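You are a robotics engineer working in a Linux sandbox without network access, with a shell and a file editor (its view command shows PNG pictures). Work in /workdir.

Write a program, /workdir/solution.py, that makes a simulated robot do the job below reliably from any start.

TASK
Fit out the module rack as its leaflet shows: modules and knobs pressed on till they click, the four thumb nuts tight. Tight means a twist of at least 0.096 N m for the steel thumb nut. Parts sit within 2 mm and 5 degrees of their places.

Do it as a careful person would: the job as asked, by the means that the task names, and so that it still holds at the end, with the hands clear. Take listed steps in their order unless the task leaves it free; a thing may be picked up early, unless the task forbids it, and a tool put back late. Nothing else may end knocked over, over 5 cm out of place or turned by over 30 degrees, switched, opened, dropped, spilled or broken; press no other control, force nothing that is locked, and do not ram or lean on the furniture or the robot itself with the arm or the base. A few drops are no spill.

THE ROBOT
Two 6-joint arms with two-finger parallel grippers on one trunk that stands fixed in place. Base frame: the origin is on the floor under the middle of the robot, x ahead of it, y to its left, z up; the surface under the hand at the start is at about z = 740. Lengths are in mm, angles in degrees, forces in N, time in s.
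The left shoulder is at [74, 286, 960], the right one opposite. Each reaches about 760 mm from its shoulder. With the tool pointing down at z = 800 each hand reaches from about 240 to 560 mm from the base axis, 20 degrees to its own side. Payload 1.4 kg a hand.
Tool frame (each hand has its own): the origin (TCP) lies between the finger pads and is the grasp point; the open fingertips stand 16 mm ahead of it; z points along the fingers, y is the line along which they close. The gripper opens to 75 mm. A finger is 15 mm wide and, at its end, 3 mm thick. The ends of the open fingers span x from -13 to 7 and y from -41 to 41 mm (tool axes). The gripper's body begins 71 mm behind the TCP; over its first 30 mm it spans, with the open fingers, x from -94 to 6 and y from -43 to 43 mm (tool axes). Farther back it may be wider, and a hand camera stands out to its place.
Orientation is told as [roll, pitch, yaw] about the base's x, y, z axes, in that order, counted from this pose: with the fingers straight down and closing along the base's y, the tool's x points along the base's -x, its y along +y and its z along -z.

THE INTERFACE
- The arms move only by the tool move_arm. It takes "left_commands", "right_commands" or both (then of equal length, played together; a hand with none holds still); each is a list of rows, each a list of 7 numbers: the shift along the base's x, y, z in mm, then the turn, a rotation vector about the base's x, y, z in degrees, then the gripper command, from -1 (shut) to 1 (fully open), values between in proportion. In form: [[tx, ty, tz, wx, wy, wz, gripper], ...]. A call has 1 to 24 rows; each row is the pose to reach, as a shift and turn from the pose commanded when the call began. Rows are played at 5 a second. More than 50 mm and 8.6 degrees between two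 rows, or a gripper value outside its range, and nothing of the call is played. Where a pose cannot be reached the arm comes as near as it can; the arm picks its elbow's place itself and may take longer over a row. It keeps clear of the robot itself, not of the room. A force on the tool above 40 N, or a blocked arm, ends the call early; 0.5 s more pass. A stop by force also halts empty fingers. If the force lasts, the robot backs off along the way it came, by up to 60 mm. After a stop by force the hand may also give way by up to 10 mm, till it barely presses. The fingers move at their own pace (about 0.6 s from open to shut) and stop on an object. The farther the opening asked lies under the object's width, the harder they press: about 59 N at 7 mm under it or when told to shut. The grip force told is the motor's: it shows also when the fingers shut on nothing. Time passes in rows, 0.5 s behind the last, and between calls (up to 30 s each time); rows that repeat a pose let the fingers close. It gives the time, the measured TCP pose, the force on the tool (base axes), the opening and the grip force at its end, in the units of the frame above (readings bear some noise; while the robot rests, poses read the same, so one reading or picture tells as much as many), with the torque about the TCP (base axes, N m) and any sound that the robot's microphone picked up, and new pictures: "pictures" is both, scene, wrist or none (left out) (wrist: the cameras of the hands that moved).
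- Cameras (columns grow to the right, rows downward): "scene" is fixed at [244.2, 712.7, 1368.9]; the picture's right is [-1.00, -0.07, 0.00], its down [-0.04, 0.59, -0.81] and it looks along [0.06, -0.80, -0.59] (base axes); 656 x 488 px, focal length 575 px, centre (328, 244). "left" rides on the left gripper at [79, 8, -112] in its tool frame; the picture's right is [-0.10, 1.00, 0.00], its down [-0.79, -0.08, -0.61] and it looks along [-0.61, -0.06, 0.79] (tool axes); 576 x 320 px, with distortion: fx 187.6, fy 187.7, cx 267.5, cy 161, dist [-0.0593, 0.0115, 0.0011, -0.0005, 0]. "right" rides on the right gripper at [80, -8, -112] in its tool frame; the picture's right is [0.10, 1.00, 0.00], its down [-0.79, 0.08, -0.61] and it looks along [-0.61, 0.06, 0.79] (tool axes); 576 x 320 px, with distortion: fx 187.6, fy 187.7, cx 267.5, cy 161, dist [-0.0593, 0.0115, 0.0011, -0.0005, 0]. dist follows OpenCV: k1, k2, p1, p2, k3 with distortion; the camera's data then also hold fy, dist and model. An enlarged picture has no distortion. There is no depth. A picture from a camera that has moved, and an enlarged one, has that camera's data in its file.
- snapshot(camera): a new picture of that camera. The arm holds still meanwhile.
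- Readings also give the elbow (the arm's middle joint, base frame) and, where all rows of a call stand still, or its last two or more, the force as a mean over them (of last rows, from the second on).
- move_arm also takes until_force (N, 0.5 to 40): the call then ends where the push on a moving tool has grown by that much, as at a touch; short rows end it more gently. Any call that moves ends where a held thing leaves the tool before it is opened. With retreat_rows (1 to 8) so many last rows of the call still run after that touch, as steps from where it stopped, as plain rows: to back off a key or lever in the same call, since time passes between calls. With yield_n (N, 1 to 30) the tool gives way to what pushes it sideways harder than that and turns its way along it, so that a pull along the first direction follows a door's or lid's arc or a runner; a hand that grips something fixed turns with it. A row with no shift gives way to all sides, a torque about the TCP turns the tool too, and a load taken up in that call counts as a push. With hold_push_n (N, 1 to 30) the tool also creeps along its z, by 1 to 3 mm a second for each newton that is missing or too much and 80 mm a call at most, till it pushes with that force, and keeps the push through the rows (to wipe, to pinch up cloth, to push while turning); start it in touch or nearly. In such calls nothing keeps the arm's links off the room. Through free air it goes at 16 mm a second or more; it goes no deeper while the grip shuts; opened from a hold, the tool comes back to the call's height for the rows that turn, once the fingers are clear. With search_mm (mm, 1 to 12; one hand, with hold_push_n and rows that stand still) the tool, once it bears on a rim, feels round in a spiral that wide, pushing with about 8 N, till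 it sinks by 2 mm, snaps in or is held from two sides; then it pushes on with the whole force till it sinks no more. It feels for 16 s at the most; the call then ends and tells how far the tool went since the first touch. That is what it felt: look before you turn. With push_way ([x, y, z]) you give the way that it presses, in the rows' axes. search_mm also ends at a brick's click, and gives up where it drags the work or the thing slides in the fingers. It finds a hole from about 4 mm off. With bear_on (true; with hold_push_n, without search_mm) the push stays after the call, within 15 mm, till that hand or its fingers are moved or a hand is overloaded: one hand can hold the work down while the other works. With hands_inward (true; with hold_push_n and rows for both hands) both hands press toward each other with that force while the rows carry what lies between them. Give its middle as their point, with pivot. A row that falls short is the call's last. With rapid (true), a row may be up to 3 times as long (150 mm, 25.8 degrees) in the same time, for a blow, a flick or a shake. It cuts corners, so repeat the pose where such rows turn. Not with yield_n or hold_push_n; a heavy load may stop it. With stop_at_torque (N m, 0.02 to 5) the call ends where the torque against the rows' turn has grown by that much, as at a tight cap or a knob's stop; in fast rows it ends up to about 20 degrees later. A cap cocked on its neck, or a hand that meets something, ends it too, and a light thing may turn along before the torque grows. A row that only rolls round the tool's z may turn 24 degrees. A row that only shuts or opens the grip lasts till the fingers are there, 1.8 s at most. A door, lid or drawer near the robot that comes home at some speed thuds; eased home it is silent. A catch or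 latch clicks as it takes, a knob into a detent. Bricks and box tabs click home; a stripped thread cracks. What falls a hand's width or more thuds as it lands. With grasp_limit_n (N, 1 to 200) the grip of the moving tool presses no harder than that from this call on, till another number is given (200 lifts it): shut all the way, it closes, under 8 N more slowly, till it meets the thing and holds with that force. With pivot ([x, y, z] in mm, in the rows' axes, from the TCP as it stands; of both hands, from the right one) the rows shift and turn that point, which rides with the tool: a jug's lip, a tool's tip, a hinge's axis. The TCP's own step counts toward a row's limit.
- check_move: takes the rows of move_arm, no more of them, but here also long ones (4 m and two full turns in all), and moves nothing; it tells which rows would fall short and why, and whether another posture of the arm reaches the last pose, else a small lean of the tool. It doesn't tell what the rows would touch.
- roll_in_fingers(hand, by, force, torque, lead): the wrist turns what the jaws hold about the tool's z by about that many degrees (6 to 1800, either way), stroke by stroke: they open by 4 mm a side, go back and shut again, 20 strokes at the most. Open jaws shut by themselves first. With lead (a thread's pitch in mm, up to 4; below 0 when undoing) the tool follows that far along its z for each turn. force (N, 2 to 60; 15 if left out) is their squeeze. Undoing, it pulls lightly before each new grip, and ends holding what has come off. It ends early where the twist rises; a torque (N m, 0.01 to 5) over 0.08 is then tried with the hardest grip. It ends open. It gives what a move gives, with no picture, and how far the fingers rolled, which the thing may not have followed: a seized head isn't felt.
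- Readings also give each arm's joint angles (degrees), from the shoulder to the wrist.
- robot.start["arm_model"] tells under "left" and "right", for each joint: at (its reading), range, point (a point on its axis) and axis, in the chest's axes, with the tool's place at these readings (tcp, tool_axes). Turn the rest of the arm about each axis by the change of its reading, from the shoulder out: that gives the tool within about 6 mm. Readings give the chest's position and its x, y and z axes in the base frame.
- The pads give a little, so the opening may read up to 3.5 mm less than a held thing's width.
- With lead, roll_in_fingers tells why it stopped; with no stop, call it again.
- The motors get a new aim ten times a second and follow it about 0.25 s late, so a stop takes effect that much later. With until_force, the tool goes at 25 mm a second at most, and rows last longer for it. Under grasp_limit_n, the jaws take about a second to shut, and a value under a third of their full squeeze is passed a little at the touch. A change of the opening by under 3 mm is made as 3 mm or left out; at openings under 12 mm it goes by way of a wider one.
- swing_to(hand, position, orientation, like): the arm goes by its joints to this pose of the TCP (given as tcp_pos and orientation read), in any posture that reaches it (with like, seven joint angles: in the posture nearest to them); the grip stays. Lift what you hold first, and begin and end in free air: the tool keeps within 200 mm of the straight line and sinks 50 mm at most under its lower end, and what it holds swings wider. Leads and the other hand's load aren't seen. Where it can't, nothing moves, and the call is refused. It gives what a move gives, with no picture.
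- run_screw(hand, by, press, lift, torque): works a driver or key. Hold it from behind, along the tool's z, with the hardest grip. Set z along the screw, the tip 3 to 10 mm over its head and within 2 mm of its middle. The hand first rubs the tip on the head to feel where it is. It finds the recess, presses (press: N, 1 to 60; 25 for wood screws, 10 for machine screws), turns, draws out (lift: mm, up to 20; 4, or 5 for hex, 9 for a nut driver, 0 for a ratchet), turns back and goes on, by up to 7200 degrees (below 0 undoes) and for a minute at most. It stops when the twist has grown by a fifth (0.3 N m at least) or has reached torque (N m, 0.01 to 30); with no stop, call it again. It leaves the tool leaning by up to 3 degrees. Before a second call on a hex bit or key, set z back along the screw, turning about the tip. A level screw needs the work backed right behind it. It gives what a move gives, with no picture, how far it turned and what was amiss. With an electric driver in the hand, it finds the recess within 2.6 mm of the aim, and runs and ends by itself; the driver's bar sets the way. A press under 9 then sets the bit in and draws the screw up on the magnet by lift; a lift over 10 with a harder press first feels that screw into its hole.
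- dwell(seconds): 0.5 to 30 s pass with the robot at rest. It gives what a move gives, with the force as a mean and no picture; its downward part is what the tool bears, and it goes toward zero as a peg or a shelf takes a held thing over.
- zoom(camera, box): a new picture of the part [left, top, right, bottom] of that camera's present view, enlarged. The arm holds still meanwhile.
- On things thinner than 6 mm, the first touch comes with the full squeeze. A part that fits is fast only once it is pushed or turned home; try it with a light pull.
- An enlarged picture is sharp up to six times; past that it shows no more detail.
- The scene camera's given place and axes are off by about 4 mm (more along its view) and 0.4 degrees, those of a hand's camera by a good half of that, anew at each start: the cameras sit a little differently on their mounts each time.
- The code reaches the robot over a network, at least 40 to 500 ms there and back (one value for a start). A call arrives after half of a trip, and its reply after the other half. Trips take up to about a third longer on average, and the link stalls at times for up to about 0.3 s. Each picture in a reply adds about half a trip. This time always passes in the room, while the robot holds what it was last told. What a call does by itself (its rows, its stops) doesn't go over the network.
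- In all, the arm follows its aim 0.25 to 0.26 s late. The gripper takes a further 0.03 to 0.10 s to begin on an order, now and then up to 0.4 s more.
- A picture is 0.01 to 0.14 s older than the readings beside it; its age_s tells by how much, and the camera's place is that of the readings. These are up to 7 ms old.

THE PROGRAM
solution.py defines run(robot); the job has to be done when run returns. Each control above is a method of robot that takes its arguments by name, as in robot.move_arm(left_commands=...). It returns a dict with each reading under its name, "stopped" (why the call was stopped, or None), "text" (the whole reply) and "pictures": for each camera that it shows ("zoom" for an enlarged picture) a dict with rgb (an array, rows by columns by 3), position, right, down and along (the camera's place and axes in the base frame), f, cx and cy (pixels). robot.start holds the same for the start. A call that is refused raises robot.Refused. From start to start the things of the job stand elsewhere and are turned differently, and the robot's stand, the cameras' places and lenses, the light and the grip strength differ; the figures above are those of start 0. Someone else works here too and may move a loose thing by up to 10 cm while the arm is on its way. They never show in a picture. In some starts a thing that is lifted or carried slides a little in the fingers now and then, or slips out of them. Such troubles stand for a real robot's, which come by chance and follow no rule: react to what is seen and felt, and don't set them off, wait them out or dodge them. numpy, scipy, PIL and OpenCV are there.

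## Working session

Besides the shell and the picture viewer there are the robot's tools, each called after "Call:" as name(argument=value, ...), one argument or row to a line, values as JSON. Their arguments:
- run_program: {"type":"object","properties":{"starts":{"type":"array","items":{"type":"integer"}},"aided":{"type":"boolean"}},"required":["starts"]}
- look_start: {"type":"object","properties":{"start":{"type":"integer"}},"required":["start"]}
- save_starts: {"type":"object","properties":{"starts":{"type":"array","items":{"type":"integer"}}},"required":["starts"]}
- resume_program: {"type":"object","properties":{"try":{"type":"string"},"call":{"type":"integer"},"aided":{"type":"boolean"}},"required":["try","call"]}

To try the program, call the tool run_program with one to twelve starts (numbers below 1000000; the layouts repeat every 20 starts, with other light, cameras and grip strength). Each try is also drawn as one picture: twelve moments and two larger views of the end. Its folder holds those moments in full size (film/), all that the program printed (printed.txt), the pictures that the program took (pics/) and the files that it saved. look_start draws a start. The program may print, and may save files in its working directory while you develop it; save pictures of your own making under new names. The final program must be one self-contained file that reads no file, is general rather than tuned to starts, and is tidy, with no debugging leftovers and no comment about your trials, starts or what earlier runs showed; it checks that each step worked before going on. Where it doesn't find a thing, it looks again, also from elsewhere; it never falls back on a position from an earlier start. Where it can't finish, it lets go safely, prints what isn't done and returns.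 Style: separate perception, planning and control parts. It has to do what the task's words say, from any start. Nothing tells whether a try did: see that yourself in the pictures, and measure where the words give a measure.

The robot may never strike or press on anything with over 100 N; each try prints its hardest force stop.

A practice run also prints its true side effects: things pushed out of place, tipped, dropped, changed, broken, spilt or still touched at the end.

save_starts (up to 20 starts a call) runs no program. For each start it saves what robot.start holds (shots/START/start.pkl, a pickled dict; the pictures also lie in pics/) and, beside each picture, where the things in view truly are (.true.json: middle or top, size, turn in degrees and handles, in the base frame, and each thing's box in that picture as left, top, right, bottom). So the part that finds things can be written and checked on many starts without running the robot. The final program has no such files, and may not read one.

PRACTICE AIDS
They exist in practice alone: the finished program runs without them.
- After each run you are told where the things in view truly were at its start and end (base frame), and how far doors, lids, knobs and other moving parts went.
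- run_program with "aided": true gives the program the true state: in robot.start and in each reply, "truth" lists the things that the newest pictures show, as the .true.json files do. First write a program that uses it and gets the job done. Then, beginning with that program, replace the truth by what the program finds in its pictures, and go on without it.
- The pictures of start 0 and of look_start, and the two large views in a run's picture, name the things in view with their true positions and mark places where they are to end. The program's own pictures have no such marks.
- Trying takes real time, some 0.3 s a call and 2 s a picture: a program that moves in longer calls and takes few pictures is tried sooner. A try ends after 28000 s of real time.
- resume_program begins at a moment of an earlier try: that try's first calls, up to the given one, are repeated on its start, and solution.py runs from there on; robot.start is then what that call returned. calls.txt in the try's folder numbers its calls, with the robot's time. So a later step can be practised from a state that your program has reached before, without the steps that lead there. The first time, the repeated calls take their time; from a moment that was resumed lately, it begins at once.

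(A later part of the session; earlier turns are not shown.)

View /workdir/tmp/a.png

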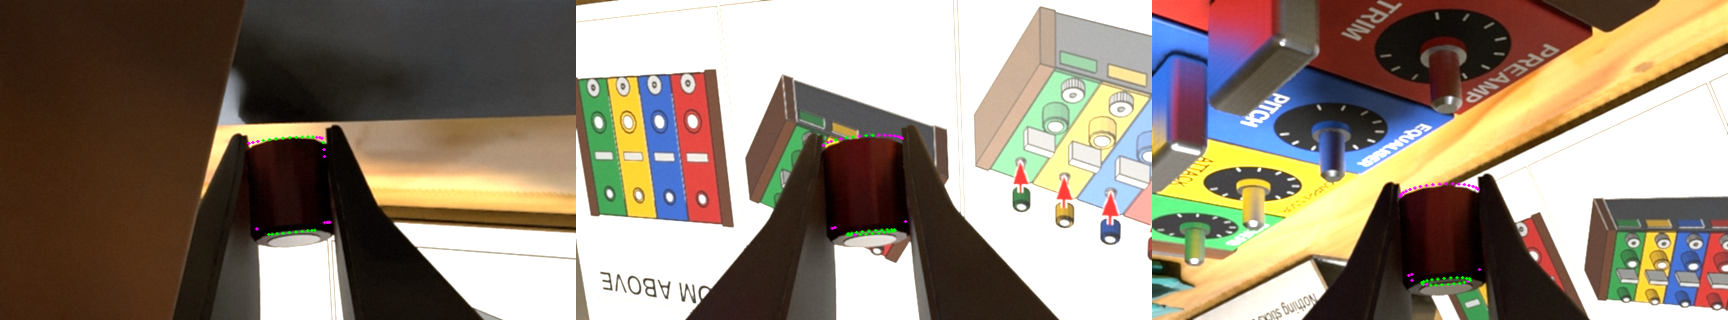

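```bash
cd /workdir; wc -l src/*.py; cat src/p9_job.py
```

```text
   188 src/p0_geom.py
   207 src/p1_shape.py
   218 src/p2_view.py
   299 src/p3_world.py
   309 src/p4_find.py
   202 src/p5_terrain.py
   456 src/p6_plan.py
   214 src/p7_arm.py
   321 src/p8_scout.py
   566 src/p9_job.py
  2980 total


# ======================================================================================================
# Control: handling the parts
# ======================================================================================================

def closeness(thing):
    """How many times a picture of a thing between the fingers is enlarged."""
    return 4 if thing.round else 2


def squared_up(thing, grasp):
    """The pose in the tool of a thing that the pads have just centred and squared up."""
    planned, now = grasp.held[:3, :3], thing.local[:3, :3]
    swing = rotvec(turn_onto(planned[:, 2], now[:, 2]) if thing.round else now @ planned.T)[1]
    return pose(carry(thing.local, grasp.centre) * [1, 0, 1], rot(swing * EY) @ planned) @ pose(-grasp.centre)


class Handler:
    """Takes loose parts up and sets them down."""

    LIGHT_GRIP = 12.0       # N; a hard squeeze would shoot a round part out from between the fingertips

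    def __init__(self, world, scout):
        self.world, self.scout = world, scout
        self.grasp, self.origin = None, None        # how the last part was taken up, and from which pose

    def pick(self, thing, grasp):
        """Takes a part up in a pinch, which squares it up between the pads."""
        world, arm = self.world, self.reach_for(thing, grasp)
        self.close_on(arm, thing, grasp, 3.5, Arm.FULL_GRIP)
        local = squared_up(thing, grasp)
        world.put(thing, local, spread((1.0, 0.4, 0.8), (0.7, 1.5, 0.7), local[:3, :3] @ grasp.centre), arm.hand)
        self.scout.look(arm, world.middle(thing), closeness(thing))
        arm.rise()
        self.check_hold(arm, thing)
        return arm

    def snatch(self, thing, grasp):
        """Brings a part to a free place in a grip that holds by friction alone."""
        arm = self.reach_for(thing, grasp)
        self.close_on(arm, thing, grasp, grasp.width / 2, self.LIGHT_GRIP if thing.round else Arm.FULL_GRIP)
        self.world.loosen(thing, 1.5, 5)
        self.scout.track(arm, thing, self.world.middle(thing), closeness(thing))
        self.empty_hands()

    def reach_for(self, thing, grasp):
        """Brings the open fingers down round a part."""
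        world, scout = self.world, self.scout
        on_thing = inverse(world.pose(thing)) @ grasp.tool

        def tool(height=0.0):
            return raised(world.pose(thing) @ on_thing, height)

        thing.misses.append(grasp.tool)
        arm = scout.use(grasp.hand)
        arm.rise()
        arm.open_to(grasp.opening)
        arm.travel(arm.above(tool()))
        scout.confirm(arm, thing, 3 if thing.round else 2)
        arm.go(tool(HOVER))
        scout.confirm(arm, thing, closeness(thing))
        arm.settle(tool(HOVER), 2.0, 1)
        scout.album, aim = [], np.zeros(3)
        for rise in (HOVER, 10, 10, 10):
            arm.dip(shifted(tool(), aim), rise, 1.0)
            miss = (arm.pose - tool())[:3, 3]
            if miss[2] > 15:
                thing.sure = False
                raise Setback(f"something keeps the fingers from the {thing}")
            if np.linalg.norm(miss[:2]) < 2.8 and -3 < miss[2] < 1.8:
                break
            aim = np.clip(aim - 0.7 * miss, -3, 3)
        return arm

    def close_on(self, arm, thing, grasp, leeway, force):
        world = self.world
        self.grasp, self.origin = grasp, world.pose(thing)
        arm.work_fingers(0.0, 5 if force == Arm.FULL_GRIP else 9, force)
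        if abs(arm.opening - grasp.width) > leeway:
            thing.sure = False
            arm.work_fingers(grasp.opening)
            raise Setback(f"the fingers did not close on the {thing} as planned")
        thing.misses, thing.fallen = thing.misses[:-1], False
        world.hand_over(thing, arm.hand)

    def check_hold(self, arm, thing, point=None, times=None):
        """Looks at a held thing, and at what lies round a point; it has to sit in the fingers much as planned."""
        if arm.opening < self.grasp.width / 2:
            raise Setback(f"the {thing} has slipped out")
        self.scout.track(arm, thing, self.world.middle(thing) if point is None else point, times or closeness(thing))
        planned, now = self.grasp.held, thing.local
        turn = angle_between(planned[:3, 2], now[:3, 2]) if thing.round else np.linalg.norm(twist_to(planned, now)[3:])
        if turn > 12 * DEG or np.linalg.norm(carry(now, self.grasp.centre) - carry(planned, self.grasp.centre)) > 10:
            raise Setback(f"the {thing} has shifted in the fingers")

    def set_down(self, arm, thing, target):
        world = self.world

        def tool(height=0.0):
            return shifted(target, height * EZ) @ inverse(thing.local)

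        arm.travel(arm.above(tool()))
        self.scout.track(arm, thing, (world.middle(thing) + target[:3, 3]) / 2, 2)
        arm.go(tool(16))
        self.scout.track(arm, thing, world.middle(thing), closeness(thing))
        for depth in (3.0, 6.0):
            arm.dip(tool(), 10, depth)
            if (arm.pose - tool())[2, 3] < 2.0:
                break
        arm.work_fingers(arm.opening + RELEASE[False])
        world.hand_over(thing, None)
        thing.sure, self.scout.refuted = False, []
        arm.rise()

    def draw_rack(self, hand, tool, length):
        """Pinches a wall of the rack and slides it so far toward the robot."""
        world, arm, rack = self.world, self.scout.use(hand), self.world.rack
        on_rack = inverse(world.pose(rack)) @ tool
        arm.rise()
        arm.open_to(LOOKING_WIDTH)
        arm.travel(arm.above(tool))
        self.scout.look(arm, world.middle(rack), 2)
        arm.go(shifted(world.pose(rack) @ on_rack, HOVER * EZ))
        arm.settle(world.pose(rack) @ on_rack, 2.0, 2)
        arm.work_fingers(0.0, 5)
        start = arm.pose
        try:
            arm.drag(-world.site[:3, 0], length)
            arm.go(arm.pose, free=False)
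        finally:
            arm.work_fingers(LOOKING_WIDTH)
            rack.local = shifted(rack.local, (arm.pose - start)[:3, 3] * [1, 1, 0])
            world.loosen(rack, (5, 5, 0), (0, 0, 3))
            self.scout.album = []
            self.scout.calibrate(hand, 2)

    def empty_hands(self):
        """Takes the hands up, and sets down at a free place what they still hold."""
        world = self.world
        for hand, arm in self.scout.arms.items():
            thing = world.held(hand)
            arm.rise()
            if thing and arm.opening < self.grasp.width / 2:
                self.scout.note_fall(thing)
            elif thing:
                self.scout.track(arm, thing, world.middle(thing), closeness(thing))
                planner, grasp = Planner(world, thing, None, hand), self.grasp._replace(held=thing.local)
                move = planner.aside([grasp]) or planner.as_taken(grasp, self.origin[:3, :3])
                self.set_down(arm, thing, move.target if move else self.origin)


class HoleOdds:
    """Where a hole may lie round the place at which it is seen, given the landings that missed it."""

    GRID = level_shifts(3.5, 0.35)[:, :2]
    CAPTURE, SCATTER = 0.7, 0.7

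    def __init__(self):
        squares = (self.GRID ** 2).sum(1)
        self.odds = np.exp(-0.5 * squares / 0.7 ** 2) + 0.07 * np.exp(-0.5 * squares / 1.8 ** 2)

    def missed(self, landing):
        self.odds *= 1 - 0.7 * np.exp(-(np.linalg.norm(self.GRID - landing, axis=1) / self.CAPTURE) ** 4)

    def best_aim(self):
        squares = ((self.GRID[:, None] - self.GRID) ** 2).sum(2)
        return self.GRID[(np.exp(-0.5 * squares / self.SCATTER ** 2) @ self.odds).argmax()]


class Mounting:
    """Puts one held part on its seat. The arm is too coarse to hit it at once, so it taps till the part sinks in."""

    RISE, DEPTH, TAPS = 6.0, 7.0, 45

    def __init__(self, handler, arm, thing, seat, target):
        self.handler, self.world, self.arm, self.thing, self.seat = handler, handler.world, arm, thing, seat
        turn = self.world.pose(seat.base)[:3, :3].T @ target[:3, :3]
        self.local = seat.local @ pose(R=rots(2, np.arctan2(turn[1, 0], turn[0, 0]) * thing.round))

    def seated(self):
        return self.world.pose(self.seat.base) @ self.local

    def tool(self, height, offset=(0.0, 0.0)):
        """The pose of the tool that holds the part so high over its seat, and so far beside it."""
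        return shifted(self.seated(), (*offset, height)) @ inverse(self.thing.local)

    def gap(self):
        return (self.world.pose(self.thing) - self.seated())[:3, 3]

    def look(self, times=None):
        mouth = self.seated()[:3, 3] + self.seat.entry * EZ
        self.handler.check_hold(self.arm, self.thing, (mouth + self.world.middle(self.thing)) / 2, times)
        if self.seat.base.doubts > 1:
            raise Setback(f"the {self.seat.base} is not where it was last seen")

    def press(self, height, *forces):
        self.arm.press(self.tool(height), self.seated()[:3, 3] + height * EZ, *forces)

    def carry_out(self):
        """Leaves the part on its seat, pressed home unless it is a nut."""
        arm, thing, entry = self.arm, self.thing, self.seat.entry
        arm.travel(arm.above(self.tool(entry)))
        self.look(2)
        arm.go(self.tool(entry + 14))
        self.look()
        arm.go(self.tool(entry + self.RISE))
        self.look()
        arm.pressing = None if thing.kind == "nut" else thing
        try:
            self.tap_in()
        except Setback:
            if not thing.fitted:
                raise
        if arm.pressing:
            push_till_click(arm, self.tool(0.0), self.seated()[:3, 3])
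        height = max(self.gap()[2], 0.0)
        self.world.put(thing, shifted(self.local, height * EZ), spread((0.3, 0.3, 1.5), 0.2), self.seat.base)
        arm.work_fingers(arm.opening + RELEASE[True])

    def find_level(self):
        """The height at which a round part stands on its shaft or stud, felt by setting it down beside the hole."""
        entry, beside = self.seat.entry, 3.5 * unit(self.arm.pose[:2, 1])
        for offset in (beside, -beside, 1.5 * beside):
            self.arm.dip(self.tool(entry, offset), self.RISE, self.DEPTH)
            aside, sunk = np.linalg.norm(self.gap()[:2]), entry - self.gap()[2]
            if self.thing.kind != "nut" and sunk > 2.5 and aside < 5 and self.goes_on(entry):
                break
            if (2.5 if sunk > 2 else 1.8) < aside < 7:
                self.world.felt(self.thing, self.seat.base, self.gap()[2] - entry + 0.3)
                return self.look_again(self.gap()[2])
            if sunk > 2:
                self.arm.go(self.tool(entry + self.RISE, self.gap()[:2]))
        return entry

    def look_again(self, level):
        """Lifts the part off a level for another look; returns that level as it is then reckoned."""
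        self.arm.go(self.tool(level + self.RISE))
        before = self.gap()[2]
        self.look()
        change = self.gap()[2] - before
        return level + change if abs(change) < 1.5 else level

    def tap_in(self):
        arm, thing = self.arm, self.thing
        levels = [self.find_level() if thing.round else self.seat.entry]
        hole, drift = HoleOdds(), np.zeros(2)
        for tap in range(1, self.TAPS + 1):
            if self.on_shaft(self.seat.entry):
                return
            aim, level = hole.best_aim(), np.median(levels[-3:])
            arm.dip(self.tool(level, aim - drift), self.RISE, self.DEPTH if thing.round else 18.0)
            landing, height = self.gap()[:2], self.gap()[2]
            if level - height > (1.5 if thing.round else 6.0) and self.goes_on(level):
                return
            hole.missed(landing)
            drift = np.clip(drift + max(1 / (tap + 1), 0.25) * (landing - aim), -4, 4)
            if not thing.round:
                self.look_again(level)
            elif height > level + 3 or tap % 14 == 0:
                self.look_again(max(height, level))
                levels = [self.find_level()]
            elif tap % 7 == 0:
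                levels = [self.look_again(level)]
            elif height > level - 1.5:
                levels.append(height)
        raise Setback(f"the {thing} does not find its seat")

    def goes_on(self, level):
        """Whether the part, having sunk a little, goes on down under a light push."""
        if self.thing.kind == "module":
            self.arm.go(self.tool(4.0), 6.0, free=False)
            self.press(4.0, 4.0)
            return self.gap()[2] < 7.5
        if self.thing.kind != "nut":
            self.press(level - self.seat.entry + 3.0, 3.0)
            return self.on_shaft(level)
        if level - self.gap()[2] < 2.5:
            self.press(level - 3.5, 3.0)
        if level - self.gap()[2] < 2.5:
            return False
        self.start_thread()
        return level - self.gap()[2] > 2.7

    def on_shaft(self, level):
        """Whether the part is a knob that has clicked, or is far below the level of its shaft's top."""
        return self.thing in self.world.knobs and (self.thing.fitted or level - self.gap()[2] > 5.5)

    def start_thread(self):
        """Turns a nut that has sunk on its stud, pushing lightly, as far as the hand can."""
        arm, world = self.arm, self.world
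        centre, start = pose(world.pose(self.thing)[:3, 3]), self.tool(self.gap()[2], self.gap()[:2])
        tools = centre @ poses_of(0.0, rots(2, -np.arange(6, 151, 6) * DEG)) @ inverse(centre) @ start
        costs = crowded(effort(world, arm.hand, tools, 20), world, terrain_of(world), arm.hand, tools, STROKE_OPENING)
        count = np.argmin(np.append(np.isfinite(costs), False))
        arm.follow([arm.joints_at(shifted(T, -5 * EZ)) for T in tools[:count]], free=False)
        arm.press(arm.pose, centre[:3, 3], 1.0)


def push_till_click(arm, tool, point):
    """Presses at a point of a part ever harder, taking the load off each time; only a click proves it fast."""
    with contextlib.suppress(Setback):          # an arm that stops has given all it can, and takes the load off itself
        for force in (14, 20, 26) if arm.pressing.round else (21, 26, 31):
            arm.press(tool, point, force, 0.0)
            if arm.pressing.fitted:
                break


class Finisher:
    """Checks the parts that sit on their seats, and pushes home those that have not clicked."""

    def __init__(self, world, scout):
        self.world, self.scout = world, scout

    def height(self, arm, thing, seat, times):
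        """How high a part is seen to sit over its seat."""
        world = self.world
        world.loosen(thing, (0, 0, 0.6), 0)
        if self.scout.look(arm, world.middle(thing), times)[1].get(thing, 1.0) < POOR_MATCH:
            thing.doubts += 1
        return thing.local[2, 3] - seat.local[2, 3]

    def inspect(self, arm, thing, seat):
        """Takes the hand off a part that it has put on, and sees whether that is still there."""
        arm.go(shifted(arm.pose, 24 * EZ), 7.0)
        self.world.loosen(self.world.rack, (0.5, 0.5, 0), (0, 0, 0.2))
        self.height(arm, thing, seat, closeness(thing))
        if thing.doubts and not thing.fitted:
            self.world.forget(thing)

    def push(self, thing, seat):
        """Pushes a part home: a knob in a fresh pinch, which keeps it from tipping; a module with the shut fingertips."""
        world = self.world
        if thing.round:
            point, pads, opening = 10 * EZ, GRIP_POINT, 2 * RADIUS[thing.kind] + RELEASE[True]
        else:
            point, pads, opening = np.array([HANDLE_X, 0.0, thing.shape.high[2]]), FINGERTIP_Z * EZ, 0.0
        plan = plan_push(world, thing, point, pads, opening)
        if plan is None:
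            raise Setback(f"no finger gets at the {thing}")
        arm, on_thing = self.scout.use(plan[0]), inverse(world.pose(thing)) @ plan[1]
        thing.misses.append(plan[1])
        arm.rise()
        arm.open_to(opening)
        arm.travel(arm.above(plan[1]))
        for times in (2, closeness(thing)):
            self.height(arm, thing, seat, times)
            arm.settle(raised(world.pose(thing) @ on_thing, 18), 1.5, 2)
        arm.pressing = thing
        arm.dip(world.pose(thing) @ on_thing, 18, 1.0 if thing.round else 4.0)
        arm.work_fingers(0.0, 5)
        push_till_click(arm, arm.pose, carry(arm.pose, pads))
        arm.work_fingers(max(opening, LOOKING_WIDTH))
        self.inspect(arm, thing, seat)


class Tightening:
    """Turns a nut that sits on its stud, stroke by stroke, till it is tight."""

    GRIP = 30.0             # N, while the nut runs freely
    TWIST = 0.18            # N m, at which the last stroke ends

    def __init__(self, finisher, nut, seat):
        self.finisher, self.world, self.nut, self.seat = finisher, finisher.world, nut, seat
        plan = plan_strokes(self.world, nut, seat)
        if plan is None:
            raise Setback("no hand can turn the thumb nut")
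        self.arm, self.on_seat = finisher.scout.use(plan[0]), inverse(self.world.pose(seat.base) @ seat.local) @ plan[1]

    def tools(self, lift=0.0):
        """The tool poses of a stroke round the nut at its present height."""
        return pose(self.world.pose(self.nut)[:3, 3] + lift * EZ, self.world.pose(self.seat.base)[:3, :3]) @ self.on_seat

    def approach(self):
        arm = self.arm
        arm.rise()
        arm.open_to(STROKE_OPENING)
        arm.travel(arm.above(self.tools()[0]))
        arm.go(self.tools(20)[0])
        self.finisher.height(arm, self.nut, self.seat, 4)
        arm.settle(self.tools(20)[0], 2.0, 1)
        arm.go(self.tools()[0], 5.0)

    def height(self):
        """Brings the open fingers round the nut, and sees how far it still has to go."""
        self.arm.settle(self.tools()[0], 3.0, 2)
        height = self.finisher.height(self.arm, self.nut, self.seat, 5)
        if self.nut.doubts > 3:
            self.world.forget(self.nut)
            raise Setback("the thumb nut is not on its stud")
        return height

    def turn(self, push, rows, **options):
        """Shuts the fingers and turns through one stroke, in so many rows for each of its steps."""
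        arm = self.arm
        aside = pose((np.clip((inverse(self.tools()[0]) @ arm.pose)[0, 3], -3, 3), 0, 0))
        path = [arm.joints_at(T @ aside) for T in self.tools(-push)]
        arm.open_to(0.0)
        arm.follow([q for a, b in zip(path, path[1:]) for q in np.linspace(a, b, rows + 1)[1:]], 5, False, **options)

    def turn_back(self):
        self.arm.open_to(STROKE_OPENING)
        self.arm.follow([self.arm.joints_at(T) for T in self.tools()[::-1]], 3, grasp_limit_n=Arm.FULL_GRIP, rapid=True)

    def run_down(self):
        """Turns the nut in quick strokes till it has come down on its panel, or sinks no more."""
        heights, window = [self.height()], 1 + 42 // (len(self.on_seat) - 1)
        while heights[-1] > 0.3 and (len(heights) <= window or heights[-1 - window] - heights[-1] > 0.5):
            self.turn(5.0 * (heights[-1] > 4), 1, grasp_limit_n=self.GRIP, rapid=True)
            self.turn_back()
            heights.append(self.height())

    def pull_tight(self):
        """Makes a slow stroke with the hardest grip; tells whether the full twist stopped it at once."""
        arm, start = self.arm, self.arm.pose
        try:
            self.turn(0.0, 3, grasp_limit_n=Arm.FULL_GRIP, stop_at_torque=self.TWIST)
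        except Setback:
            tight = "torque" in str(arm.reply["stopped"]) and abs(twist_to(start, arm.pose)[5]) < 30 * DEG
            arm.work_fingers(STROKE_OPENING)
            self.approach()
            return tight
        self.turn_back()
        return False

    def carry_out(self):
        """The nut counts as tight once it has withstood the full twist twice on end, down on its panel."""
        self.approach()
        self.run_down()
        withstood = 0
        for _ in range(7):
            withstood = withstood + 1 if self.pull_tight() else 0
            height = self.height()
            if withstood == 2:
                self.nut.fitted = height < 1.2
                return


# ======================================================================================================
# The job
# ======================================================================================================

# The leaflet's steps; each names the parts that it puts on, by kind and by the colour of their module.
STEPS = [[("module", "red"), ("module", "blue")], [("module", "yellow"), ("module", "green")],
         *([(kind, colour) for colour in COLOURS] for kind in ("nut", "large", "small"))]


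def attempt(action):
    """Tells whether an action went through without a setback."""
    try:
        action()
    except Setback as setback:
        print(f"Setback: {setback}.")
        return False
    return True


class Job:
    ROUNDS, TRIES = 2, 12

    def __init__(self, robot):
        start = robot.start
        self.world = World({hand: inverse(tool_reading(start, hand)) @ camera_pose(start["pictures"][hand]) for hand in HANDS})
        self.scout = Scout(self.world, {hand: Arm(robot, self.world, hand) for hand in HANDS})
        self.handler, self.finisher = Handler(self.world, self.scout), Finisher(self.world, self.scout)
        self.scene, self.done = start["pictures"]["scene"], set()

    def carry_out(self):
        for action in (lambda: self.scout.prepare(self.scene), self.scout.take_stock):
            if not any(attempt(action) for _ in range(3)):
                return
        if any(cramped(self.world, thing) for thing in self.world.parts):
            self.open_gap()
        for step in STEPS:
            for _, item in itertools.product(range(self.ROUNDS), step):
                if item not in self.done and self.fit(*item):
                    self.done.add(item)
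            if not self.done.issuperset(step):
                return

    def open_gap(self):
        """Makes room behind the empty rack: clears the board before it, and draws it forward."""
        world, handler = self.world, self.handler
        for thing in world.parts * 2:
            if before_rack(world, thing):
                attempt(lambda: self.put_aside(thing, carry(world.site, (-30, 0, 0)), 165))
                attempt(handler.empty_hands)
        for _ in range(3):
            plan, length = plan_drawing(world), RACK_SHIFT + (inverse(world.site) @ world.pose(world.rack))[0, 3]
            if plan and length > 9:
                attempt(lambda: handler.draw_rack(*plan, length))

    def candidates(self, kind, colour):
        world = self.world
        if kind != "nut":
            return [thing for thing in world.parts if (thing.kind, thing.colour) == (kind, colour)]
        return [nut for nut in world.nuts if nut.parent is not world.rack or abs(nut.local[1, 3] - SLOT_Y[colour]) < 10]

    def fit(self, kind, colour):
        """Works on one part till it is home; tells whether that succeeded."""
        def next_move():
            self.handler.empty_hands()
            if self.world.rack.doubts > 1:
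                self.scout.regain_bearings()
            thing = self.scout.locate(self.candidates(kind, colour))
            self.advance(thing, seat_of(self.world, thing, colour))

        for _ in range(self.TRIES):
            attempt(next_move)
            if any(thing.fitted for thing in self.candidates(kind, colour)):
                return True
        return False

    def advance(self, thing, seat):
        """Makes the next move with a part."""
        world, handler, finisher = self.world, self.handler, self.finisher
        if thing.parent is seat.base:
            return Tightening(finisher, thing, seat).carry_out() if thing.kind == "nut" else finisher.push(thing, seat)
        move = Planner(world, thing, seat, self.scout.hand).next_move()
        if move is None:
            return self.make_room(thing, seat)
        snatch = plan_snatch(world, thing, move.grasp.cost)
        if snatch:
            handler.snatch(thing, snatch)
        elif move.final:
            arm = handler.pick(thing, move.grasp)
            Mounting(handler, arm, thing, seat, move.target).carry_out()
            finisher.inspect(arm, thing, seat)
        else:
            handler.set_down(handler.pick(thing, move.grasp), thing, move.target)

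    def put_aside(self, thing, place, radius):
        """Moves a part to somewhere outside a circle; tells whether there was a way to."""
        keep_clear = Shape().cylinder(0, 0, radius, (0, 40), "any").done(30), pose((*place[:2], TABLE_Z))
        move = Planner(self.world, self.scout.locate([thing]), None, self.scout.hand, keep_clear=[keep_clear]).aside()
        if move:
            self.handler.set_down(self.handler.pick(thing, move.grasp), thing, move.target)
        return move is not None

    def make_room(self, thing, seat):
        """For a part that no hand can pinch: moves a neighbour out of its way, or else snatches the part away."""
        world, place = self.world, self.world.middle(thing)
        neighbour = plan_clearing(world, thing, seat, self.scout.hand)
        if neighbour and self.put_aside(neighbour, place, 110):
            return
        snatch = plan_snatch(world, thing) if thing.found else None
        if snatch is None:
            self.scout.refuted.append(place)
            world.forget(thing)
            raise Setback(f"no hand can bring the {thing} to its place")
        self.handler.snatch(thing, snatch)

    def leave(self):
        """Lets go of everything, takes the hands away and tells what is not done."""
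        for action in (self.handler.empty_hands, *(arm.park for arm in self.scout.arms.values())):
            attempt(action)
        missing = [f"{kind} ({colour})" for step in STEPS for kind, colour in step if (kind, colour) not in self.done]
        print(f"Not done: {', '.join(missing)}." if missing else "The rack is fitted out.")


def run(robot):
    job = Job(robot)
    try:
        job.carry_out()
    finally:
        job.leave()
```

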